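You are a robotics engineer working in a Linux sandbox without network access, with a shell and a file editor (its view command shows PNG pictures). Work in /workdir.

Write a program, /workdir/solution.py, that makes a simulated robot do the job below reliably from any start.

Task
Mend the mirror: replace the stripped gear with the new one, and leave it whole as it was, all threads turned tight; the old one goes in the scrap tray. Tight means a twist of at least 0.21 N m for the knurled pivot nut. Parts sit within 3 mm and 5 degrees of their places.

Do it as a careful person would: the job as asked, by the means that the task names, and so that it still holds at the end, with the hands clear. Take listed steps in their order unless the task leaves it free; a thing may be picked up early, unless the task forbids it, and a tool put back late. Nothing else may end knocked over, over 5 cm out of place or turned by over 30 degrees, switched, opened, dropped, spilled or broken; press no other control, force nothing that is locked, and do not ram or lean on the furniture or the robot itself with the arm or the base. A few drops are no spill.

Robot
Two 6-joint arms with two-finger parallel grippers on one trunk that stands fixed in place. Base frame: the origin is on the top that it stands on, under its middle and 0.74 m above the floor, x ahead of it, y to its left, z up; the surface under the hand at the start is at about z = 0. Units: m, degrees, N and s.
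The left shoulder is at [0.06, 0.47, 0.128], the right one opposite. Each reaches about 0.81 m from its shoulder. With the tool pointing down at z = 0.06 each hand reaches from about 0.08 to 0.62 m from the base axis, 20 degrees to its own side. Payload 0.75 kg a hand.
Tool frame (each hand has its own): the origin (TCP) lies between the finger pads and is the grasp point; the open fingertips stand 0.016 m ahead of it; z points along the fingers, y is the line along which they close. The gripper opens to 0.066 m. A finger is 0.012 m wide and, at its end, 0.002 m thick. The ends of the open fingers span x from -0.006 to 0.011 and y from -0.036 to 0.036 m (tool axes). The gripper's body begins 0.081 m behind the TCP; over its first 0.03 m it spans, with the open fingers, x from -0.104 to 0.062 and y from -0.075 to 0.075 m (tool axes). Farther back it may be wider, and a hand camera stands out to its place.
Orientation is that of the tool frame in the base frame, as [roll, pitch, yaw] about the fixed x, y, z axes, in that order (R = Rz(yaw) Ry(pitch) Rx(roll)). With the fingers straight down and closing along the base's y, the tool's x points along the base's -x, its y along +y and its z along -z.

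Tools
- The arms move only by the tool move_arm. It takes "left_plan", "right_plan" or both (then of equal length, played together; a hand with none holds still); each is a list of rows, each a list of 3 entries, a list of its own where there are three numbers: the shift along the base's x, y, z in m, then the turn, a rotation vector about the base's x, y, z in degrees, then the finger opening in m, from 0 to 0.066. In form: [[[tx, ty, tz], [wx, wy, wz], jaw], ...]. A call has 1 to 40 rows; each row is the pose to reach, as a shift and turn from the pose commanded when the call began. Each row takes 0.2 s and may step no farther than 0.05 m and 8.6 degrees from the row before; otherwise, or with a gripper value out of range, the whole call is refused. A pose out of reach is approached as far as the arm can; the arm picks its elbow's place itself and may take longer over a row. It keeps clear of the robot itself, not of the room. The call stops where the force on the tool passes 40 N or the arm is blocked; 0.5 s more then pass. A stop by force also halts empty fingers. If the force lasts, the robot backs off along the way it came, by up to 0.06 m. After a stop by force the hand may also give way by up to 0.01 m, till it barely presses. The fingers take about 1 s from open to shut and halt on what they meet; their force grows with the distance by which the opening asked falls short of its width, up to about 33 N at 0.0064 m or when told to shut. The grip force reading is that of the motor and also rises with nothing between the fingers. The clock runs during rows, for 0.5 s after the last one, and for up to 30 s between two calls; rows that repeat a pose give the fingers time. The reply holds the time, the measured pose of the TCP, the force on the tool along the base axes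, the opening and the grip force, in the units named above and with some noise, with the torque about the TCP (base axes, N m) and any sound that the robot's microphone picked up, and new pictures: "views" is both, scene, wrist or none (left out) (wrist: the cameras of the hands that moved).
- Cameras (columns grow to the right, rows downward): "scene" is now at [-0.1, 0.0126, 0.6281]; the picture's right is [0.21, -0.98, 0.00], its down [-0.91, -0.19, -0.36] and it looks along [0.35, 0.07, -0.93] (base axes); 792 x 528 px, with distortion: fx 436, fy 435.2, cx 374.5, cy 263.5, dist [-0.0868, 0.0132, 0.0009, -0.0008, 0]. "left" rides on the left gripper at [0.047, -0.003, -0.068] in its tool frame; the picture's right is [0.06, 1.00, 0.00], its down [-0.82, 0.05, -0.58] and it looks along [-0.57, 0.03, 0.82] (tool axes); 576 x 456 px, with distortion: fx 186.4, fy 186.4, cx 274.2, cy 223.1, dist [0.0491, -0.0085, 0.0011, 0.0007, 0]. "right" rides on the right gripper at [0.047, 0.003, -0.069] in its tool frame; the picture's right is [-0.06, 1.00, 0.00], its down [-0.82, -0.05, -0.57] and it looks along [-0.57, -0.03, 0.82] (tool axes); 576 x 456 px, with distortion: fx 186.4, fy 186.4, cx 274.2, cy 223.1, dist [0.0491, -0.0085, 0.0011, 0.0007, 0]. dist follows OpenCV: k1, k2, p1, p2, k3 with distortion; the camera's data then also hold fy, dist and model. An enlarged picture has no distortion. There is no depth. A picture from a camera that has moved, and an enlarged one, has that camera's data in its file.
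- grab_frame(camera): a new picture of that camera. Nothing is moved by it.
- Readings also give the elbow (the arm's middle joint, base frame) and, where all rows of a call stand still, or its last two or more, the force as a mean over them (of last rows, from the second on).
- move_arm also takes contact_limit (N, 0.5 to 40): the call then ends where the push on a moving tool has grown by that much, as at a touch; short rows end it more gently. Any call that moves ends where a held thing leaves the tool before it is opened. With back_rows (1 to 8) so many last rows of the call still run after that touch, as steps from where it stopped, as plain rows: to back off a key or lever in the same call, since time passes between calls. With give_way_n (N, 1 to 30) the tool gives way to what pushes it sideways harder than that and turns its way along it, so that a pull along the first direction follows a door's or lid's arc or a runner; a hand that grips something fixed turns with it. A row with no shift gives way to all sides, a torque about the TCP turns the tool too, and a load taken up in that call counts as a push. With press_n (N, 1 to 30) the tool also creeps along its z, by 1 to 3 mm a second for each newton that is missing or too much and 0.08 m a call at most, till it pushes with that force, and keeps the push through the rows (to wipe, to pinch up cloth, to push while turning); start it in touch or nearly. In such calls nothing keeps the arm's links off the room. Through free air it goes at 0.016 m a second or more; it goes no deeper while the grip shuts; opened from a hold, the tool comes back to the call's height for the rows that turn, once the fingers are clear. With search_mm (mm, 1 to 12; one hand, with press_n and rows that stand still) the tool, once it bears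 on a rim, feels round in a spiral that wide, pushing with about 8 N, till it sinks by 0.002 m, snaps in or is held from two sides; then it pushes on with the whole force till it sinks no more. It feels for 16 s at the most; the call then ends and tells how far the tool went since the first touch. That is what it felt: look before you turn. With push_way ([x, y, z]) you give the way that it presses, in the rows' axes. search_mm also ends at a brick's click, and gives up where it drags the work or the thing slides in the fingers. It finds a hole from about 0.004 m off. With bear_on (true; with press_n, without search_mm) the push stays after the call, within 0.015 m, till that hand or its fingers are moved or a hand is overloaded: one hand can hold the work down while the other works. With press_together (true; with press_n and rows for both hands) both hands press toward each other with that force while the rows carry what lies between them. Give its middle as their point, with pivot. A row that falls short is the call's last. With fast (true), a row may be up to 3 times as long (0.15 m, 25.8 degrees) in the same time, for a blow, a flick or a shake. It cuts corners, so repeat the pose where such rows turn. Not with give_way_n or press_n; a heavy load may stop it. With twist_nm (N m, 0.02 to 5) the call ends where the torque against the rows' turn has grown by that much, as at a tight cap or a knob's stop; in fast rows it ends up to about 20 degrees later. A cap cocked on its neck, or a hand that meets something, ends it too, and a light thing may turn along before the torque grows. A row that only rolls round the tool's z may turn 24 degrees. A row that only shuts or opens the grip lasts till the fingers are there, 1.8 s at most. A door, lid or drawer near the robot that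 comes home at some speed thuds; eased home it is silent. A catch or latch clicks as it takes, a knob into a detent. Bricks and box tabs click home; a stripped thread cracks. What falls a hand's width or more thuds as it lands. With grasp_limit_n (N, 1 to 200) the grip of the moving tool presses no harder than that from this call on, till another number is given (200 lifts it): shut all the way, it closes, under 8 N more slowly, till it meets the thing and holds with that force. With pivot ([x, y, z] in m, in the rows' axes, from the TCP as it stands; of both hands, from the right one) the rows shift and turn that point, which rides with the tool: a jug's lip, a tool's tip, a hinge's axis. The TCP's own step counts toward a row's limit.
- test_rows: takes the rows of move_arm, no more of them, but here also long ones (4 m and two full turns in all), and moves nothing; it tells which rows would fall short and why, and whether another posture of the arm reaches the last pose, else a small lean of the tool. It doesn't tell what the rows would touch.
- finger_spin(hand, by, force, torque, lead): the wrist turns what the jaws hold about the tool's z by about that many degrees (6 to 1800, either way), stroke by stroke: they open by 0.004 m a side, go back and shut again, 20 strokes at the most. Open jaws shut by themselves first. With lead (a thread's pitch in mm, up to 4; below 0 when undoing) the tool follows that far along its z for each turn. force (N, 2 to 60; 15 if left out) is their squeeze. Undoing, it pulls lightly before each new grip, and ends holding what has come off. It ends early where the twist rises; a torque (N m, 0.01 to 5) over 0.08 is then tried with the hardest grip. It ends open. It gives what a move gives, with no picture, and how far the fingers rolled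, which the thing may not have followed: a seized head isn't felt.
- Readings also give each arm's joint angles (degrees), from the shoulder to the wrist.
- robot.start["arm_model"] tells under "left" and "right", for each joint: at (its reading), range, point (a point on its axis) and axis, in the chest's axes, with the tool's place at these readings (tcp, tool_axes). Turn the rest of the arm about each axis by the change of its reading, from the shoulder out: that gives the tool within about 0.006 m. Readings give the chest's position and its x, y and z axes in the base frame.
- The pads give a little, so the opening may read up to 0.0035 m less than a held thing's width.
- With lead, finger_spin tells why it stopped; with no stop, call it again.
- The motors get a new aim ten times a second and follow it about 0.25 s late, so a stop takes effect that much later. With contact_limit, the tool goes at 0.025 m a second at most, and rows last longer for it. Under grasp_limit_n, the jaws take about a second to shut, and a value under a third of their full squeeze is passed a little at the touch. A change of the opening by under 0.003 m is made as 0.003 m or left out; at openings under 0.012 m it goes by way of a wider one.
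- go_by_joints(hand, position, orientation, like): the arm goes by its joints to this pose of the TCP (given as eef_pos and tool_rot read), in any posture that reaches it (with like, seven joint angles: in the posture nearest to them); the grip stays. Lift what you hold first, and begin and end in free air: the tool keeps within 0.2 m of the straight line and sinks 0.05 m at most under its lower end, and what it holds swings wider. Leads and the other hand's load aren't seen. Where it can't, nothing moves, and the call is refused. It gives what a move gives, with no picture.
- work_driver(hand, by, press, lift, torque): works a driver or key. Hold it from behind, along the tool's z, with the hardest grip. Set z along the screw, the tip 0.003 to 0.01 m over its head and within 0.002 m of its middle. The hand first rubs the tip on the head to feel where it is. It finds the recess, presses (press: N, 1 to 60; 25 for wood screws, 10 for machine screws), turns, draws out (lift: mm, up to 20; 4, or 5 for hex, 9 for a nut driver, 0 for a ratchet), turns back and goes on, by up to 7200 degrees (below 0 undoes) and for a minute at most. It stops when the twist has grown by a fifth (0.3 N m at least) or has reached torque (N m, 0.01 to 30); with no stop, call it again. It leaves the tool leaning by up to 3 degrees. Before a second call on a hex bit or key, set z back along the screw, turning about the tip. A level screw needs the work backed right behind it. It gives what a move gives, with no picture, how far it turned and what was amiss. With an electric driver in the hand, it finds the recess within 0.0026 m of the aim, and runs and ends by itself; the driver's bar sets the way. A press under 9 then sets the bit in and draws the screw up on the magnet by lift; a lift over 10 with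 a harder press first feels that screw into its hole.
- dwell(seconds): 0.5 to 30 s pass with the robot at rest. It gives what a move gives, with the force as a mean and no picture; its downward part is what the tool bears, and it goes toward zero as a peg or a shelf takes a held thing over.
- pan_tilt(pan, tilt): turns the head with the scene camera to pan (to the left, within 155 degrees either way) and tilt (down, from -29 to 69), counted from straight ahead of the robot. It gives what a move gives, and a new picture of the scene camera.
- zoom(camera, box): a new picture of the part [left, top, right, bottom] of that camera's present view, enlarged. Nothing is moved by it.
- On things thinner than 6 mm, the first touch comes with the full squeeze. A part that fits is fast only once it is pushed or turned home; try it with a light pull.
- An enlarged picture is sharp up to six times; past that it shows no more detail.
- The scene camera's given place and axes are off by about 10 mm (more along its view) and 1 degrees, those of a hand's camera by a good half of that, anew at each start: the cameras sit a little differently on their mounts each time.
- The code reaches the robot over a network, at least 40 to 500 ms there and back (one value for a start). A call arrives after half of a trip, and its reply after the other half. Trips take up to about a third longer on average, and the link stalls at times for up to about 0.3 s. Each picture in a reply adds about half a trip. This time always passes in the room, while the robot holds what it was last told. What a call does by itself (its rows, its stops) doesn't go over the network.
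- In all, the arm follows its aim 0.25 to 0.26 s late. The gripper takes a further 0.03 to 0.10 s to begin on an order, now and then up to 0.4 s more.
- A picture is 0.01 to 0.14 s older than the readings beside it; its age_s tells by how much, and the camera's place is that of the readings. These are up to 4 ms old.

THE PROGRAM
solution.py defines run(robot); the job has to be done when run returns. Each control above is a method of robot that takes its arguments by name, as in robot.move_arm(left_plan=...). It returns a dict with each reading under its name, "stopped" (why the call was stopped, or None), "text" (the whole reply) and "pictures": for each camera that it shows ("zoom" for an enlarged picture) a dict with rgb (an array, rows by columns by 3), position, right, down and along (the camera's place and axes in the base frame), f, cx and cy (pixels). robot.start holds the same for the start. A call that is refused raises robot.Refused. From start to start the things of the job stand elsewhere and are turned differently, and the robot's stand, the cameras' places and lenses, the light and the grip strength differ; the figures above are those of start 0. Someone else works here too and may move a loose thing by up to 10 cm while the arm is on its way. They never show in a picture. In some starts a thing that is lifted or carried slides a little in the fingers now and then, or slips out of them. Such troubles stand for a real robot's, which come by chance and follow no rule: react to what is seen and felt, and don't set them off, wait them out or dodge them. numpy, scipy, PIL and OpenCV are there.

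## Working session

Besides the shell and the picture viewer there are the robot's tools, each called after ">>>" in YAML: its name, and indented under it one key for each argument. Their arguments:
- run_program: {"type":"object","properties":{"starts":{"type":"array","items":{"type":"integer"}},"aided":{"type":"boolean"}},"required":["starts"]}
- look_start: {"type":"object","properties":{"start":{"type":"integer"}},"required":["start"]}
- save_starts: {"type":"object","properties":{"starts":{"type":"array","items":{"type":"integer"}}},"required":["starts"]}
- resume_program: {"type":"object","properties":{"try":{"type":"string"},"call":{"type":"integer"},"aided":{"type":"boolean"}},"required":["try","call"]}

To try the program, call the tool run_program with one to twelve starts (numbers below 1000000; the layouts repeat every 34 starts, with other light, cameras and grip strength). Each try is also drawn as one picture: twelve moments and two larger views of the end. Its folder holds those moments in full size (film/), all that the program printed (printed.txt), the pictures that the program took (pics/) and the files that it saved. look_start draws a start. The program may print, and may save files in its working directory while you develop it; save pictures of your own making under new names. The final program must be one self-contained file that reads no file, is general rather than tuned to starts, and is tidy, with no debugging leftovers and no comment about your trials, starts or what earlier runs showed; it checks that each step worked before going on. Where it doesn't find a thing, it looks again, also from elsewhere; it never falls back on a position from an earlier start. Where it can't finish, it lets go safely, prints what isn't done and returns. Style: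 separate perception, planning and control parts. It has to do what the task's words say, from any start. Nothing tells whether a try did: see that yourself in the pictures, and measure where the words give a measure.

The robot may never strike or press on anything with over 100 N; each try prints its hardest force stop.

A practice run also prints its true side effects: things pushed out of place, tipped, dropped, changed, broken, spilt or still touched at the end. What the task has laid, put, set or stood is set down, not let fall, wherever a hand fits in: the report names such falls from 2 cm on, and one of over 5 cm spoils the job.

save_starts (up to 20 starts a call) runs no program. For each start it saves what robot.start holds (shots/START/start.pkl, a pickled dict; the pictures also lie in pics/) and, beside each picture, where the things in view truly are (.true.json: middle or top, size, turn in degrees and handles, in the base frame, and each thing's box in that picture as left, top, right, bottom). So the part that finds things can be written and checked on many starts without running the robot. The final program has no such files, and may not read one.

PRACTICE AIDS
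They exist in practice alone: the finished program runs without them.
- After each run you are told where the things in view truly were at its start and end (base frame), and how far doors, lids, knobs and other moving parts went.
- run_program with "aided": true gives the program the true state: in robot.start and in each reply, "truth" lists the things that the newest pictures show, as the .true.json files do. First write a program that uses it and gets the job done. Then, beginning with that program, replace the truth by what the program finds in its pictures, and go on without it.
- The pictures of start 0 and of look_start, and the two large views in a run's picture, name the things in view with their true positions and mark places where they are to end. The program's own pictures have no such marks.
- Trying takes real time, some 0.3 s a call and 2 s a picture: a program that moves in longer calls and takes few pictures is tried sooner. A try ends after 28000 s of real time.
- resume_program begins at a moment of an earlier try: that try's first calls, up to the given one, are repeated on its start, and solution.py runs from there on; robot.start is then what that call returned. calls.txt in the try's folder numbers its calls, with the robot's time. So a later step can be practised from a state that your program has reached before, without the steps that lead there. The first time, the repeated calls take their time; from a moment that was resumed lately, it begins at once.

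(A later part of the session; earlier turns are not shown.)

```bash
cd /workdir && cat src/e2_hand.py src/f1_lookout.py src/f2_porter.py
```

```text
class Hand(Arm):
    """An arm at work on the bench. grip is the pose of its load in the tool's frame."""

    FULL_GRIP = 200
    TOUCH, FIRM = 9.0, 16.0

    def __init__(self, link, name, bench):
        super().__init__(link, name)
        self.bench, self.partner = bench, None
        self.load, self.grip = None, None
        self.resting, self.calibrated = False, False

    @property
    def shape(self):
        return hand_points(self.jaw) if self.load is None else loaded_shape(self.load, self.grip, self.gap)

    @property
    def hulls(self):
        """Sets of points that enclose the arm's links, the hand and its load."""
        elbow, wrist, tool = self.chain.links(self.joints)
        spine = [self.chain.shoulder, elbow, wrist, place(tool, [0, 0, -0.12])]
        return [rounded(ends, 0.06) for ends in zip(spine, spine[1:])] + [rounded(place(tool, self.shape), 0.012)]

    # ---- Moving

    def send(self, aims, **options):
        stopped = super().send(aims, **options)
        if self.load is not None and not self.spans(self.load):
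            part = self.load
            self.bench.lose(part)
            self.bench.last_seen[part] = self.let_go()
            raise Trouble(f"the {part.name} slipped from the fingers")
        return stopped

    def travel(self, goal, to_rest=False):
        """Go to a pose by a clear way, once the other arm is out of the way."""
        if not to_rest:
            self.partner.rest()
        if not self.anchored:
            self.anchor()
        self.resting = False
        stopped = self.follow(route(self.chain, self.pose, goal, self.shape, self.bench.obstacles()))
        if stopped:
            raise Trouble(f"the {self.name} arm was stopped: {stopped}")
        self.resting = to_rest

    def first_in_reach(self, choices, least_room):
        """The first of these tool poses that has room, and that the robot will go to beside its own body."""
        for choice in [choice for choice in choices if choice.room > least_room][:15]:
            above = lifted(self.chain, choice.tool, choice.tool[2, 3] + 0.09)
            descent = straight_path(self.chain, above, raised(choice.tool, -0.004))
            with suppress(Trouble):
                way = route(self.chain, self.pose, above, self.shape, self.bench.obstacles())
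                if clearances(self.chain, descent, self.shape, ROBOT_BODY).min() >= AMPLE_ROOM:
                    return choice.tool
                self.partner.rest()
                if self.can_follow(np.vstack([way, descent])):
                    return choice.tool
        return None

    def go_to_view(self, position, heading):
        self.jaw = WIDE_OPEN
        self.travel(plan_view(self.chain, position, heading, self.shape, self.bench.obstacles()))

    def rest(self):
        if not self.resting:
            self.travel(hanging(self.chain.shoulder + [0.2, 0.0, 0.14], np.pi), to_rest=True)

    def rise(self, height, pace=0.012):
        self.line_to(lifted(self.chain, self.pose, self.pose[2, 3] + height), pace)

    def lower_to(self, goal):
        """Aim down at a pose; returns how far above it the tool stays."""
        self.line_to(goal, 0.006, free=False)
        return self.pose[2, 3] - goal[2, 3]

    def feel_down(self, goal, hardness=TOUCH):
        """Go down toward a pose in short steps until something bears the tool; returns the height left.

        Bearing shows as a rise of the push, and of the height by which the soft arm trails its aim.
        """
        left, strains = self.pose[2, 3] - goal[2, 3], [6.0]
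        for aim in np.linspace(left, 0.0, 2 + int(max(0.0, left) / 0.0026))[1:]:
            lag = self.lower_to(raised(goal, aim))
            strain = self.push + 1500 * lag
            note("feel", round(1e3 * aim, 1), round(1e3 * lag, 1), self.push, quiet=True)
            if strain > np.median(strains) + hardness:
                break
            strains.append(strain)
        return self.pose[2, 3] - goal[2, 3]

    def relax(self):
        """Stop pushing."""
        self.send([self.aim_for(self.joints)])

    def steady_twist(self, readings=4):
        twists = []
        for _ in range(readings):
            self.link.call("dwell", seconds=0.5)
            twists.append(self.twist)
        return float(np.mean(twists))

    # ---- Holding

    def spans(self, part):
        return -0.0055 < self.gap - 2 * part.radius < 0.0012

    def close_on(self, part, frame, force=FULL_GRIP):
        """Shut the fingers on a part that stands at this pose."""
        self.set_jaw(0.0, grasp_limit_n=force)
        if not self.spans(part):
            self.set_jaw(part.opening)
            raise Trouble(f"the fingers missed the {part.name}")
        self.load, self.grip = part, inverse(self.pose) @ frame
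        self.grip[1, 3] = 0.0

    def let_go(self, opening=None):
        """Open the fingers; returns the pose at which the load stays."""
        part, frame = self.load, self.pose @ self.grip
        self.load = None
        self.set_jaw(opening or part.opening)
        return frame

    # ---- Seeing

    def look(self, points=None, past_load=False):
        shot = super().look(points)
        if past_load and self.load is not None:
            shot.mask_out(place(self.pose @ self.grip, self.load.points))
        return shot

    def see(self, frame, half_width, height):
        """An enlarged shot of the space over a pose."""
        return self.look(place(frame, space_over(half_width, height)), past_load=True)

    def see_load(self):
        """Measure how the load sits in the fingers; returns whether it could be made out."""
        part = self.load
        shot = self.look(place(self.pose @ self.grip, 1.2 * part.points)).within(self.pose)
        fit = fit_held(shot, part, self.grip)
        note("load", part.name, fit, self.grip)
        if fit.support > 0.5:
            self.grip = fit.frame
        return fit.support > 0.5

    def level_by(self, seen, known, doubt):
        """Work out the joints' offsets from a thing as just seen, whose pose is known but for some doubt."""
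        read, in_tool = self.joints - self.offsets, inverse(self.pose) @ seen

        def misses(offsets):
            frame = self.chain.tool(read + offsets) @ in_tool
            return np.r_[difference(frame, known) / doubt, offsets / (1.2 * DEG)]

        self.offsets = least_squares(misses, self.offsets).x
        note("offsets", np.degrees(self.offsets).round(1).tolist())
        return self.pose @ in_tool


# ======================================================================================
# The job
# ======================================================================================

class Lookout:
    """Keeps what is known of the bench up to date, with the head's camera and the hands' cameras."""

    TILT = 69
    # How far, in turn and shift, a hand's view of the mirror may differ from what was known of it.
    FROM_OVERVIEW = np.array([0.1 * DEG, 0.1 * DEG, 1.2 * DEG, 0.01, 0.01, 0.0005])
    FROM_OTHER_HAND = np.array([0.4 * DEG, 0.4 * DEG, 0.8 * DEG, 0.002, 0.002, 0.002])

    def __init__(self, link, bench, hands):
        self.link, self.bench, self.hands = link, bench, hands
        self.head_shift = np.zeros(3)

    def head_shot(self, picture):
        return Shot(picture, shifted(Shot.given_frame(picture), self.head_shift))

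    def overview(self, pan=0, tilt=TILT):
        shot = self.head_shot(self.link.call("pan_tilt", pan=pan, tilt=tilt)["pictures"]["scene"])
        for hand in self.hands:
            shot.mask_out(*hand.hulls)
        return shot

    def survey(self):
        """Find the mirror and what stands round it. The mirror's height corrects that of the head's camera."""
        bench = self.bench
        for pan, tilt in ((0, self.TILT), (30, 62), (-30, 62), (0, 50)):
            shot = self.overview(pan, tilt)
            mirror = spot_mirror(shot, bench.mounted)
            if mirror is not None:
                bench.mirror, self.head_shift = levelled(mirror), -mirror[2, 3] * UP
                shot.frame = shifted(shot.frame, self.head_shift)
                board = spot_board(shot, bench.mirror)
                bench.clutter = [] if board is None else [solid.moved(board) for solid in BOARD]
                self.look_round(shot)
                return
        raise Trouble("the mirror is not to be seen")

    def look_round(self, shot=None):
        """See afresh where the table is bare and where the tray stands."""
        bench, shot = self.bench, shot or self.overview()
        self.note_tray(shot)
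        table = spot_bare_table(shot, bench.obstacles())
        bench.table = np.where(table == 0, bench.table, table)

    def note_tray(self, shot):
        tray = spot_tray(shot, self.bench.mirror)
        if tray is not None:
            self.bench.tray = tray
        return tray is not None

    def calibrate(self, hand, at_post):
        """Learn from a view of the mirror how the arm's readings are off."""
        bench, known = self.bench, levelled(self.bench.mirror)
        if hand.calibrated:
            return
        position = place(known, 0.28 * UP) if at_post else plan_side_view(hand.chain, known)
        outward = -known[:3, 0] if at_post else position - known[:3, 3]
        hand.go_to_view(position, np.arctan2(outward[1], outward[0]))
        shot = hand.look(place(known, grid([-0.135, 0.12], [-0.08, 0.08], [0.0, 0.11])))
        fit = find_mirror(shot, known, bench.mounted, 0.03)
        note("find mirror", hand.name, fit, known)
        if fit.support < 0.5:
            raise Trouble(f"the {hand.name} camera does not find the mirror")
        seen = hand.level_by(fit.frame, known, self.FROM_OVERVIEW if at_post else self.FROM_OTHER_HAND)
        if at_post:
            bench.mirror = seen
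            self.sight_post(hand)
            bench.mirror = hand.level_by(bench.mirror, known, self.FROM_OVERVIEW)
            shift = (bench.mirror - known)[:3, 3] * [1, 1, 0]
            self.head_shift += shift
            bench.clutter = [solid.moved(pose(shift)) for solid in bench.clutter]
        hand.calibrated = True

    def view_drive(self, hand, covered):
        """Go over the drive; returns a shot of it and the plate."""
        mirror = self.bench.mirror
        hand.travel(mirror @ hanging([0.016, 0, 0.21] if covered else [0, 0, 0.18], np.pi))
        return hand.look(place(mirror, grid([-0.10, 0.10], [-0.065, 0.065], [0.01, 0.09])), past_load=True)

    def sight_post(self, hand):
        """Go over the post and refine the mirror's pose from there; returns the shots, the closest last."""
        bench = self.bench
        shots = [self.view_drive(hand, COVER in bench.mounted)]
        if COVER not in bench.mounted:
            shots.append(hand.see(raised(bench.mirror, 0.07), 0.028, 0.075))
        fit = fit_mirror(shots, bench.mirror, bench.mounted)
        note("sight post", "", fit, bench.mirror)
        if fit.support < 0.4:
            raise Trouble("the hand's camera has lost the mirror")
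        bench.mirror = fit.frame
        return shots

    def search_mirror(self, hand, part):
        """Look for a fallen part on the drive and on the plate; returns whether it is there."""
        bench, hand.jaw = self.bench, part.opening
        if part is COVER:
            frame = find_loose_cover(self.view_drive(hand, covered=True), bench.mirror)
        else:
            shots = self.sight_post(hand)
            if COVER not in bench.mounted and height_on_post(shots[-1], bench.mirror, part):
                bench.mounted.append(part)
                return True
            frame = find_on_plate(shots[0], bench.mirror, part)
        if frame is not None:
            bench.lying[part] = frame
        return frame is not None

    def view_from_hand(self, hand, place_, heading, height):
        hand.go_to_view(np.r_[place_[:2], height], heading)
        return hand.look(), hand.look

    def view_from_head(self):
        shot = self.overview()
        self.look_round(shot)
        return shot, lambda points: self.head_shot(
            self.link.call("zoom", camera="scene", box=zoom_box(shot, points))["pictures"]["zoom"])

    def views(self, last_seen):
        """Wide shots of the table, each with the means to enlarge a part of it."""
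        hands = sorted((hand for hand in self.hands if hand.load is None), key=lambda hand: hand.resting)
        if last_seen is not None and hands:
            self.calibrate(hands[0], at_post=False)
            yield self.view_from_hand(hands[0], last_seen[:3, 3], heading_of(hands[0].pose), 0.26)
        yield self.view_from_head()
        for hand in hands:
            self.calibrate(hand, at_post=False)
            side = np.sign(hand.chain.shoulder[1])
            for x, y, heading in ((0.30, 0.08, 90), (0.30, 0.30, 90), (0.03, 0.24, 180), (0.20, 0.20, 0)):
                yield self.view_from_hand(hand, np.array([x, side * y, 0]), side * heading * DEG, 0.30)

    def search_table(self, part):
        """Look for a part where it was last seen, and then all over the table; returns whether it is there."""
        bench, last_seen = self.bench, self.bench.last_seen.get(part)
        heading, below = (0.0, []) if last_seen is None else (heading_of(last_seen), [bench.standing(last_seen)])
        for shot, enlarge in self.views(last_seen):
            likely = [upright(spot, heading) for spot in spot_likely_places(shot, part, bench.obstacles())[:5]]
            for spot in likely + below:
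                close = enlarge(place(spot, space_over(part.body.half[0] + 0.03, part.height)))
                frame = recognise(close, part, spot, 0.025)
                if frame is not None:
                    bench.lying[part] = bench.standing(frame) if is_level(frame) else frame
                    return True
            below = []
        return False


class Porter:
    """Moves parts about on the table."""

    def __init__(self, bench, lookout):
        self.bench, self.lookout = bench, lookout

    def set_down(self, hand, tool):
        """Stand the load where it is at this pose of the tool, and draw the hand away."""
        part = hand.load
        hand.line_to(raised(tool, 0.022))
        hand.settle(raised(tool, 0.012), 0.002, 1)
        height = hand.feel_down(raised(tool, -0.024)) - 0.024
        note("rest", part.name, height)
        if not -0.018 < height < 0.010:
            raise Trouble(f"the {part.name} found no flat place to stand on")
        hand.relax()
        self.bench.lying[part] = self.bench.standing(hand.let_go(part.parting))
        hand.rise(part.height + 0.015)

    def park(self, hand, taker=None, leans=UPRIGHT_ONLY, or_anywhere=False):
        """Stand the load on bare table, where this hand or another can take it again."""
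        self.lookout.look_round()
        plan = partial(plan_parking, self.bench, hand.chain, hand.load, hand.grip)
        choice = plan(taker and taker.chain, leans)
        if choice.room < GOOD_ROOM and or_anywhere:
            choice = plan()
        elif choice.room < GOOD_ROOM and hand.load is OLD_GEAR and taker and COVER in self.bench.mounted:
            on_cover = plan_handover_on_cover(self.bench, hand.chain, hand.load, hand.grip, taker.chain)
            choice = max(choice, on_cover, key=lambda option: option.room)
        if choice.room < LEAST_ROOM:
            raise Trouble(f"there is no room on the table for the {hand.load.name}")
        tool = choice.tool
        frame = tool @ hand.grip
        hand.travel(raised(tool, 0.04))
        hand.see_load()
        self.set_down(hand, frame @ inverse(hand.grip))

    def choose_grasp(self, part, *ways):
        """The first of these ways, each a hand and its leans, that gives a good grasp of a part, and the tool's pose."""
        bench = self.bench
        for least_room in (FAIR_ROOM, LEAST_ROOM, 0.001):
            for way in ways:
                hand, leans = way
                hand.jaw = part.opening
                grasps = plan_grasps(hand.chain, part, bench.lying[part], bench.obstacles(part), leans)
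                tool = hand.first_in_reach(grasps, least_room)
                if tool is not None:
                    return way, tool
        bench.lose(part)
        raise Trouble(f"no hand can get at the {part.name}")

    def pick_up(self, hand, part, tool):
        """Take a part from where it lies, looking at it twice on the way down to a pose of the tool."""
        bench = self.bench
        self.lookout.calibrate(hand, at_post=False)
        hand.jaw = part.opening
        hand.travel(lifted(hand.chain, tool, tool[2, 3] + 0.09))
        for within in (0.025, 0.008):
            known = bench.lying[part]
            fit = find_part(hand.see(known, part.body.half[0] + within, part.height), part, known, within)
            note("find", part.name, fit, known)
            if fit.support < 0.58 * part.likeness:
                bench.lose(part)
                raise Trouble(f"the {part.name} is not where it was")
            bench.lying[part] = frame = fit.frame
            if is_level(known) and part is not COVER:
                tool = shifted(tool, (frame - known)[:3, 3])
            else:
                tool = frame @ inverse(known) @ tool
            if clearances(hand.chain, [hand.chain.joints(tool)], hand.shape, bench.obstacles(part))[0] < 0.001:
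                raise Trouble(f"the hand has no room at the {part.name}")
            hand.line_to(raised(tool, place(frame, part.points)[:, 2].max() + TIP_AHEAD + 0.012 - tool[2, 3]))
        hand.line_to(tool, 0.008)
        hand.settle(tool, 0.0008, 2)
        bench.lose(part)
        hand.close_on(part, frame if frame[:3, 2] @ tool[:3, 2] < 0 else frame @ part.flip)
        hand.rise(POST_TOP + 0.02 - frame[2, 3] if bench.over_drive(frame) and frame[2, 3] < POST_TOP else 0.025)
        hand.see_load()

    def fetch(self, hand, part, leans=UPRIGHT_ONLY):
        """Get a part into this hand; where it cannot take it as it lies, it is first moved to a better place."""
        direct, carrier = (hand, leans), hand.partner
        if carrier.load is not part:
            way, tool = self.choose_grasp(part, direct, (hand, ANY_LEAN), (hand.partner, ANY_LEAN))
            carrier = way[0]
            self.pick_up(carrier, part, tool)
            if way is direct:
                return
        self.park(carrier, hand, leans)
        self.pick_up(hand, part, self.choose_grasp(part, direct)[1])

    def tool_over_tray(self, hand):
        tool = hand.first_in_reach(plan_scrapping(self.bench, hand.chain, hand.load, hand.grip), 0.001)
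        if tool is None:
            raise Trouble("there is no room for the hand over the tray")
        return tool

    def lay_in_tray(self, hand):
        """Lay the load in the tray, which is looked at again from right above, and see that it lies there."""
        bench, part = self.bench, hand.load
        self.lookout.look_round()
        for _ in range(4):
            if bench.tray is None:
                break
            expected, tool = bench.tray, self.tool_over_tray(hand)
            hand.travel(lifted(hand.chain, tool, 0.12))
            if not self.lookout.note_tray(hand.look(past_load=True)):
                bench.tray = None
                hand.rest()
                self.lookout.look_round()
            elif length((bench.tray - expected)[:3, 3]) < 0.025:
                hand.see_load()
                tool = self.tool_over_tray(hand)
                hand.travel(raised(tool, 0.05))
                self.set_down(hand, tool)
                return self.check_in_tray(hand, part)
        raise Trouble("the scrap tray is not to be found")

    def check_in_tray(self, hand, part):
        bench = self.bench
        hand.rise(0.07)
        self.lookout.note_tray(hand.look())
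        bench.lose(part)
        guess = bench.last_seen[part]
        fit = find_part(hand.see(guess, part.radius + 0.025, part.height), part, guess, 0.025)
        note("in tray", fit, guess)
        if fit.support < 0.58 * part.likeness or not bench.in_tray(fit.frame):
            raise Trouble(f"the {part.name} is not to be seen in the tray")
```

```bash
cd /workdir && cat src/f3_fitter.py src/g_repair.py; cat dev/rec.py dev/drop.py dev/tip.py dev/state.py
```

```text
class Fitter:
    """Works at the post with one hand."""

    PITCH = 0.00175
    NUT_FREE = 0.127
    NUT_OPENING = 0.042
    LIGHT_GRIP = 18
    AIMED_TWIST, LEAST_TWIST = 0.30, 0.235
    HOPS = [np.zeros(3)] + [about_z(angle) @ [0.002, 0, 0] for angle in np.array([0, 180, 60, 240, 120, 300]) * DEG]

    def __init__(self, hand, bench, lookout):
        self.hand, self.bench, self.lookout = hand, bench, lookout

    def frame_at(self, part, height):
        """A part's pose at a height on the post."""
        return self.bench.mirror @ raised(part.mounted, height - part.seat)

    @property
    def load_height(self):
        return (inverse(self.bench.mirror) @ self.hand.pose @ self.hand.grip)[2, 3]

    def sight(self, part):
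        """Look down on the post with open fingers; returns the height at which the part shows on it, or None."""
        self.hand.jaw = part.opening
        return height_on_post(self.lookout.sight_post(self.hand)[-1], self.bench.mirror, part)

    # ---- Taking parts off

    def take_off(self, part):
        hand, bench = self.hand, self.bench
        height = self.sight(part) or part.seat
        frame = self.frame_at(part, height)
        tool = frame @ tool_on(part, np.pi)
        hand.line_to(raised(tool, part.height - part.grip_height + 0.006), 0.015)
        hand.line_to(tool, 0.01)
        hand.settle(tool, 0.0008, 2)
        try:
            hand.close_on(part, frame)
        except Trouble:
            bench.lose(part)
            raise
        if part is NUT:
            self.unscrew(height, may_be_loose=NUT in bench.last_seen or height > NUT.seat)
        hand.rise(POST_TOP + 0.014 - self.load_height, 0.008)
        if self.load_height < POST_TOP:
            raise Trouble(f"the {part.name} sticks on the post")
        bench.mounted.remove(part)
        hand.see_load()

    def regrip_nut(self, roll, height, force):
        """Let go of the nut, turn the hand to a roll angle, and take the nut again."""
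        hand, frame = self.hand, self.frame_at(NUT, height)
        if hand.load is not None:
            hand.let_go(self.NUT_OPENING)
        hand.roll_to(roll)
        hand.settle(frame @ tool_on(NUT, heading_of(inverse(frame) @ hand.pose)), 0.0008, 2)
        hand.close_on(NUT, frame, force)

    def nut_comes_up(self):
        """Whether the held nut follows a light pull."""
        hand, start = self.hand, self.hand.pose
        hand.line_to(raised(start, 0.006), 0.003, free=False)
        risen = hand.pose[2, 3] - start[2, 3]
        note("pull", risen, hand.push)
        if risen < 0.0035:
            hand.relax()
        return risen >= 0.0035

    def unscrew(self, height, may_be_loose):
        """Turn the held nut back, stroke by stroke, until it can be lifted."""
        hand = self.hand
        if may_be_loose and self.nut_comes_up():
            return
        low, high = plan_strokes(hand.chain, hand.pose, self.bench.obstacles(NUT))
        for _ in range(int(12 * 2 * np.pi / (high - low))):
            self.regrip_nut(high, height, hand.FULL_GRIP)
            hand.roll_to(low)
            if hand.twist > -0.22:
                height = min(self.NUT_FREE, height + (high - low) / (2 * np.pi) * self.PITCH)
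            hand.grip = inverse(hand.pose) @ self.frame_at(NUT, height)
            note("stroke", height, hand.twist, quiet=True)
            if (may_be_loose or height > self.NUT_FREE - 0.002) and self.nut_comes_up():
                return
        raise Trouble("the nut does not come off")

    # ---- Putting parts on

    def tool_for(self, height):
        """The tool's pose that has its load on the post at a height."""
        part, held = self.hand.load, inverse(self.hand.grip)
        heading = 0.0 if part is COVER else np.pi - heading_of(held)
        return self.frame_at(part, height) @ upright([0, 0, 0], heading) @ held

    def holds_squarely(self):
        """Whether the load sits in the fingers well enough to be put on."""
        part, held = self.hand.load, inverse(self.hand.grip)
        miss = difference(held, tool_on(part, heading_of(held)))
        slack = 1.0 if part is NUT else 2.0
        note("square", miss)
        return length(miss[3:5]) < 0.002 * slack and -0.0025 < miss[5] < 0.003 * slack and tilt_of(held) < 4 * DEG * slack

    def bring_over_post(self):
        hand = self.hand
        hand.travel(self.tool_for(POST_TOP + 0.014))
        hand.see_load()
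        return self.holds_squarely()

    def feed_down(self, start, end):
        """Lower the load over the post to a height, trying to the sides where it is held up."""
        hand, height = self.hand, start
        for hop in self.HOPS:
            above = shifted(self.tool_for(height), hop)
            hand.line_to(above, 0.012)
            hand.settle(above, 0.0005, 4)
            hand.feel_down(shifted(self.tool_for(end - 0.010), hop), hand.FIRM)
            note("fed", round(1e3 * (self.load_height - end), 1), hand.push, difference(hand.pose, self.tool_for(self.load_height)))
            if self.load_height < end + 0.0035:
                return
            height = self.load_height + 0.004
        raise Trouble(f"the {hand.load.name} does not go down the post")

    def put_on(self, part):
        hand, heard = self.hand, len(self.hand.link.sounds)
        if part is NUT:
            self.feed_down(POST_TOP + 0.004, self.NUT_FREE)
            self.screw_on()
        else:
            self.feed_down(0.078 if part is COVER else POST_TOP + 0.004, part.seat)
            hand.relax()
            self.bench.mounted.append(part)
        hand.let_go()
        self.withdraw(part)
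        if self.sight(part) != part.seat:
            raise Trouble(f"the {part.name} is not down on its seat")
        if part is COVER and "snap" not in hand.link.sounds[heard:]:
            self.press_cover()

    def withdraw(self, part):
        """Draw the open fingers up along the post, clear of a part on it."""
        hand = self.hand
        clear = self.frame_at(part, max(POST_TOP, part.seat + part.height) + 0.012)
        hand.line_to(clear @ tool_on(NUT, heading_of(inverse(clear) @ hand.pose)), 0.015)

    def screw_on(self):
        """Start the nut under a light push, run it down with a light grip, and tighten it.

        On the seated nut the light grip slips: the twist rises, or the hand strays from the post.
        """
        hand = self.hand
        low, high = plan_strokes(hand.chain, hand.pose, self.bench.obstacles())
        hand.roll_to(high)
        self.bench.mounted.append(NUT)
        height, idle = self.NUT_FREE, [0.04] * 3
        hand.relax()
        while height > NUT.seat - 3 * self.PITCH:
            self.regrip_nut(low, max(height, NUT.seat), self.LIGHT_GRIP)
            centred = hand.pose
            steps = 1 if height > NUT.seat + 2 * self.PITCH else int(np.ceil((high - low) / (44 * DEG)))
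            for _ in range(steps):
                hand.roll_by((high - low) / steps)
                height -= (high - low) / steps / (2 * np.pi) * self.PITCH
                note("run", height, hand.twist, length((hand.pose - centred)[:2, 3]))
                if hand.twist > np.median(idle) + 0.09 or length((hand.pose - centred)[:2, 3]) > 0.003:
                    if self.tighten(low, max(height, NUT.seat), np.median(idle)):
                        return
                    break
                idle.append(hand.twist)
        raise Trouble("the nut does not get tight")

    def tighten(self, roll, height, idle):
        """Turn the nut on in small steps with the full grip; returns whether it took the twist that makes it tight."""
        hand, peak, held = self.hand, 0.0, 0.0
        self.regrip_nut(roll, height, hand.FULL_GRIP)
        for step in range(16):
            hand.roll_by(2 * DEG)
            peak = max(peak, hand.twist - idle)
            if hand.twist - idle > self.LEAST_TWIST:
                held = max(held, hand.steady_twist() - idle)
            note("tighten", hand.twist - idle, held, float(idle))
            if held > self.AIMED_TWIST or (step > 2 and peak < 0.1):
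                break
        return held > self.LEAST_TWIST

    def press_cover(self):
        """Press on the cover with the fingertips until it snaps home."""
        hand, heard = self.hand, len(self.hand.link.sounds)
        hand.jaw = 0.016
        for along in (0.004, 0.028, -0.020):
            top = self.frame_at(COVER, COVER.seat) @ hanging([along, 0, COVER.height + TIP_AHEAD], np.pi)
            hand.line_to(raised(top, 0.008))
            for depth in np.arange(0.0, 0.024, 0.002):
                hand.lower_to(raised(top, -depth))
                if "snap" in hand.link.sounds[heard:] or hand.push > 32:
                    break
            note("pressed", float(depth), hand.push)
            hand.line_to(raised(top, 0.008), 0.006)
            if "snap" in hand.link.sounds[heard:] and self.sight(COVER) == COVER.seat:
                return
        raise Trouble("the cover does not snap home")


class Repair:
    """The steps of the repair. Each picks up from wherever a failed attempt has left things."""

    ATTEMPTS = 6

    def __init__(self, robot):
        self.link, self.bench = Link(robot), Bench()
        self.hands = [Hand(self.link, name, self.bench) for name in ("left", "right")]
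        self.hands[0].partner, self.hands[1].partner = self.hands[::-1]
        self.lookout = Lookout(self.link, self.bench, self.hands)
        self.porter = Porter(self.bench, self.lookout)
        self.fitter = None

    def steps(self):
        yield "look over the bench", self.get_ready
        for part in (COVER, NUT, SPRING, RING, OLD_GEAR):
            yield f"take off the {part.name}", partial(self.remove, part)
        for part in (NEW_GEAR, RING, SPRING, NUT, COVER):
            yield f"put on the {part.name}", partial(self.install, part)
        yield "lay the stripped gear in the scrap tray", self.scrap
        yield "clear the hands", self.stand_clear

    def get_ready(self):
        if self.fitter is None:
            for hand in self.hands:
                hand.calibrate_camera()
            self.lookout.survey()
            hand = min(self.hands, key=lambda hand: place(inverse(self.bench.mirror), hand.chain.shoulder)[0])
            self.fitter = Fitter(hand, self.bench, self.lookout)
        self.lookout.calibrate(self.fitter.hand, at_post=True)
        if not self.lookout.search_table(NEW_GEAR):
            raise Trouble("the new gear is not to be found")

    def locate(self, part):
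        """Make sure that a part's whereabouts are known; one that fell may have come down on the mirror."""
        bench = self.bench
        if part in bench.mounted or part in bench.lying or any(hand.load is part for hand in self.hands):
            return
        searches = [partial(self.lookout.search_mirror, self.fitter.hand), self.lookout.search_table]
        if not bench.over_drive(bench.last_seen[part]):
            searches.reverse()
        if not any(search(part) for search in searches):
            raise Trouble(f"the {part.name} is not to be found")

    def remove(self, part):
        hand, bench = self.fitter.hand, self.bench
        self.locate(part)
        if part in bench.mounted:
            self.fitter.take_off(part)
        elif part in bench.lying and bench.over_drive(bench.lying[part]):
            self.porter.fetch(hand, part, ANY_LEAN)
        if hand.load is part:
            self.porter.park(hand, self.scrapper if part is OLD_GEAR else None, ANY_LEAN, or_anywhere=True)

    @property
    def scrapper(self):
        """The hand on the tray's side."""
        if self.bench.tray is None:
            return self.fitter.hand.partner
        return min(self.hands, key=lambda hand: length(hand.chain.shoulder - self.bench.tray[:3, 3]))

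    def scrap(self):
        hand = self.scrapper
        self.locate(OLD_GEAR)
        if OLD_GEAR in self.bench.lying and self.bench.in_tray(self.bench.lying[OLD_GEAR]):
            return
        if hand.load is None:
            self.porter.fetch(hand, OLD_GEAR, ANY_LEAN)
        self.porter.lay_in_tray(hand)

    def install(self, part):
        hand = self.fitter.hand
        self.locate(part)
        if part in self.bench.mounted:
            self.fitter.take_off(part)
        if hand.load is None:
            self.porter.fetch(hand, part)
        if not self.fitter.bring_over_post():
            self.porter.park(hand)
            raise Trouble(f"the {part.name} sat askew in the fingers")
        self.fitter.put_on(part)

    def stand_clear(self):
        for hand in self.hands:
            hand.rest()

    def back_off(self):
        """Draw the hands straight up from whatever they were at; a part that is on the post stays there."""
        for hand in self.hands:
            if not hand.resting:
                hand.anchor()
                if hand.load in self.bench.mounted:
                    hand.let_go()
                over_post = length((hand.pose - self.bench.mirror)[:2, 3]) < 0.05
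                hand.rise(max(0.0, (0.22 if over_post else 0.12) - hand.pose[2, 3]))

    def attempt(self, step):
        for attempts_left in reversed(range(self.ATTEMPTS)):
            try:
                if attempts_left < self.ATTEMPTS - 1 and self.bench.mirror is not None:
                    self.back_off()
                return step()
            except Trouble as trouble:
                note("TROUBLE", trouble)
                if not attempts_left:
                    raise

    def give_up(self):
        """Set down what the hands hold, and take them out of the way."""
        if self.bench.mirror is None:
            return
        with suppress(Trouble):
            self.back_off()
        for hand in self.hands:
            with suppress(Trouble):
                if hand.load is not None:
                    self.porter.park(hand)
                hand.rest()

    def carry_out(self):
        steps = list(self.steps())
        for index, (name, step) in enumerate(steps):
            mark(self, name, index)
            try:
                self.attempt(step)
            except Trouble as trouble:
                self.give_up()
                print(f"Stopped: {trouble}. Not done: {'; '.join(name for name, _ in steps[index:])}.")
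                return
        print("The mirror is mended, and the stripped gear lies in the scrap tray.")


def run(robot):
    Repair(robot).carry_out()


# ---------------- dev recording ----------------
import pickle as _pk, base64 as _b64
np.set_printoptions(precision=4, suppress=True, linewidth=200)
LOG = []; NOTE = []; STATES = {}; TAG = ['']; BASE = [0]
_call = Link.call
def _logged(self, control, **a):
    r = _call(self, control, **a)
    LOG.append((control, a, {k: v for k, v in r.items() if k not in ('pictures', 'text')}, list(r.get('pictures', {}) or {})))
    for k in r:
        if 'out of reach' in k or 'fall short' in k: note('SHORT', control, str(r[k])[:110])
    if r.get('stopped'): note('STOP', str(r['stopped'])[:150])
    if r.get('heard'): note('SOUND', r['heard'])
    return r
Link.call = _logged
_look = Arm.look
def _looked(self, *a, **k):
    s = _look(self, *a, **k); s.call = len(LOG)
    NOTE.append(dict(call=len(LOG), arm=self.name, frame=s.frame.copy(), mount=self.mount.copy(), given=self.given_mount.copy(), gap=self.gap, offsets=self.offsets.copy(), tag=TAG[0], truth=self.link.readings.get('truth'),
        load=self.load and self.load.name, grip=None if self.load is None else self.grip.copy(), mirror=self.bench.mirror, mounted=[p.name for p in self.bench.mounted], lying={p.name: f for p, f in self.bench.lying.items()}))
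    return s
Arm.look = _looked
def dump(): _pk.dump((LOG, NOTE), open('log.pkl', 'wb')); _pk.dump(STATES, open('states.pkl', 'wb'))
def fmt(d): return '%s deg %s mm' % (np.degrees(d[:3]).round(1), (d[3:] * 1e3).round(1))
def truth(link, name):
    for r in [link.robot.start] + [l[2] for l in LOG][::-1][:0]:
        pass
    for r in [l[2] for l in LOG][::-1] + [link.robot.start]:
        for t in r.get('truth') or []:
            if t['name'].endswith(name): return t
FULL = []
def note(*a, quiet=False):
    out = []; a = list(a)
    while a:
        x = a.pop(0)
        if isinstance(x, Fit): out.append('%.2f/%d' % (x.support, x.seen)); out.append(fmt(difference(x.frame, a.pop(0))) if a else '')
        elif isinstance(x, np.ndarray) and x.shape == (6,): out.append(fmt(x))
        elif isinstance(x, float): out.append('%.4f' % x)
        else: out.append(str(x))
    line = '[%d] ' % (len(LOG) + BASE[0]) + ' '.join(out); FULL.append(line)
    if out[0] == 'TROUBLE': print(TAG[0], line)
_PARTS = {p.name: p for p in (OLD_GEAR, NEW_GEAR, RING, SPRING, NUT, COVER)}
_KEYS = ('aim', 'jaw', 'offsets', 'sag', 'mount', 'grip', 'anchored', 'resting', 'calibrated')
def mark(job, tag, index=0):
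    b = job.bench; TAG[0] = tag; FULL.append('== %s call %d t %s' % (tag, len(LOG) + BASE[0], job.link.readings['clock']))
    if job.fitter is None: return
    STATES[len(LOG) + BASE[0]] = _pk.dumps(dict(index=index, fitter=job.fitter.hand.name, mirror=b.mirror, tray=b.tray, clutter=[(s.frame, s.half, s.round, s.bevel) for s in b.clutter], table=b.table.astype(np.int8),
        mounted=[p.name for p in b.mounted], lying={p.name: f for p, f in b.lying.items()},
        hands=[dict({k: getattr(h, k) for k in _KEYS}, load=h.load and h.load.name) for h in job.hands]))
def restore(job, call, text):
    d = _pk.loads(_b64.b64decode(text)); b = job.bench; BASE[0] = call
    b.mirror, b.tray, b.clutter, b.table = d['mirror'], d['tray'], [Solid(*s) for s in d['clutter']], d['table'].astype(int)
    b.mounted = [_PARTS[n] for n in d['mounted']]; b.lying = {_PARTS[n]: f for n, f in d['lying'].items()}
    for h, s in zip(job.hands, d['hands']):
        h.__dict__.update(s); h.load = s['load'] and _PARTS[s['load']]
        if h.name == d['fitter']: job.fitter = Fitter(h, b, job.lookout)
    return d['index']
def run(robot):
    job = Repair(robot)
    try:
        if 'RESUME' in globals():
            index = restore(job, *RESUME); steps = list(job.steps()); job.steps = lambda: steps[index:globals().get('UNTIL')]
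        job.carry_out()
    finally:
        dump(); open('notes.txt', 'w').write('\n'.join(FULL) + '\n')

# ---------------- dev: induced drops ----------------
DROPS = dict(at=None, used=set(), rng=None, chance=globals().get('CHANCE', lambda tag: 0.22))
_rise = Hand.rise
def _armed_rise(self, *a, **k):
    if DROPS['rng'] is None: DROPS['rng'] = np.random.default_rng(int(self.lens.rgb[::9, ::9].sum()) + globals().get('SEED', 0))
    r = DROPS['rng']
    if self.load is not None and TAG[0] not in DROPS['used']:
        DROPS['used'].add(TAG[0])
        if r.random() < DROPS['chance'](TAG[0]): DROPS['at'] = self.link.readings['clock'] + r.uniform(0.8, 4.0)
    return _rise(self, *a, **k)
Hand.rise = _armed_rise
_feel = Hand.feel_down
def _unarmed(self, *a, **k):
    DROPS['at'] = None
    return _feel(self, *a, **k)
Hand.feel_down = _unarmed
_send = Arm.send
def _dropping(self, aims, **o):
    if self.load is not None and DROPS['at'] is not None:
        k = max(0, int((DROPS['at'] - self.link.readings['clock']) / .2) - 5)
        if k < min(len(aims), 34):
            DROPS['at'] = None; batch = (aims + [aims[-1]] * 4)[:k + 4]; plan = self.plan_for(batch); self.jaw = min(WIDE_OPEN, 2 * self.load.radius + .008)
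            for row in plan[self.name + '_plan'][k:]: row[2] = self.jaw
            self.link.call('move_arm', **plan); self.aim = batch[-1]; self.anchored = False
            here = place(inverse(self.bench.mirror), (self.pose @ self.grip)[:3, 3]); note('DROP', self.load.name, 'near', here.round(3))
            DROPS['last'] = self.load
            return 'dropped'
    return _send(self, aims, **o)
Arm.send = _dropping
_locate = Repair.locate
def _located(self, part):
    try:
        _locate(self, part)
    finally:
        if DROPS.pop('last', None) is part:
            seen = [t for l in LOG[::-1][:40] for t in l[2].get('truth') or [] if t['name'].endswith(part.name)]
            true = place(inverse(self.bench.mirror), seen[0]['centre']).round(3) if seen else None
            mine = 'post' if part in self.bench.mounted else place(inverse(self.bench.mirror) @ self.bench.lying[part], part.height / 2 * UP).round(3) if part in self.bench.lying else None
            line = 'FELL %s true %s size %s found %s' % (part.name, true, seen and seen[0].get('size'), mine); note(line); print(line)
Repair.locate = _located

# ---------------- dev: lay parts on their sides ----------------
_mark = mark
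def mark(job, tag, index=0):
    part = {'take off the thrust ring': SPRING, 'take off the pivot spring': NUT}.get(tag)
    if part and DROPS['rng'].random() < (.4 if part is SPRING else .2) and part in job.bench.lying and is_level(job.bench.lying[part]):
        hand, b = job.fitter.hand, job.bench; TAG[0] = 'tip'; DROPS['used'].add('tip')
        try:
            job.porter.pick_up(hand, part, job.porter.choose_grasp(part, (hand, np.array([38, -38]) * DEG))[1])
            tool = plan_releases(hand.chain, part, hand.grip, b.last_seen[part][:3, 3] * [1, 1, 0], b.obstacles(), np.array([76, -76]) * DEG)[0]
            if tool.room < .004: job.porter.park(hand, hand, UPRIGHT_ONLY)
            else: job.porter.set_down(hand, tool.tool) if not hand.travel(raised(tool.tool, .04)) else 0; b.lose(part); DROPS['last'] = part; note('TIPPED', part.name); job.locate(part)
        except Trouble as t: note('TROUBLE', 'in tip', t)
    _mark(job, tag, index)
import sys,pickle,base64
run,call=sys.argv[1],int(sys.argv[2]); S=pickle.load(open(f'/workdir/runs/{run}/states.pkl','rb'))
open('/workdir/dev/st.py','w').write('RESUME = (%d, %r)\n'%(call,base64.b64encode(S[call]).decode()))
```

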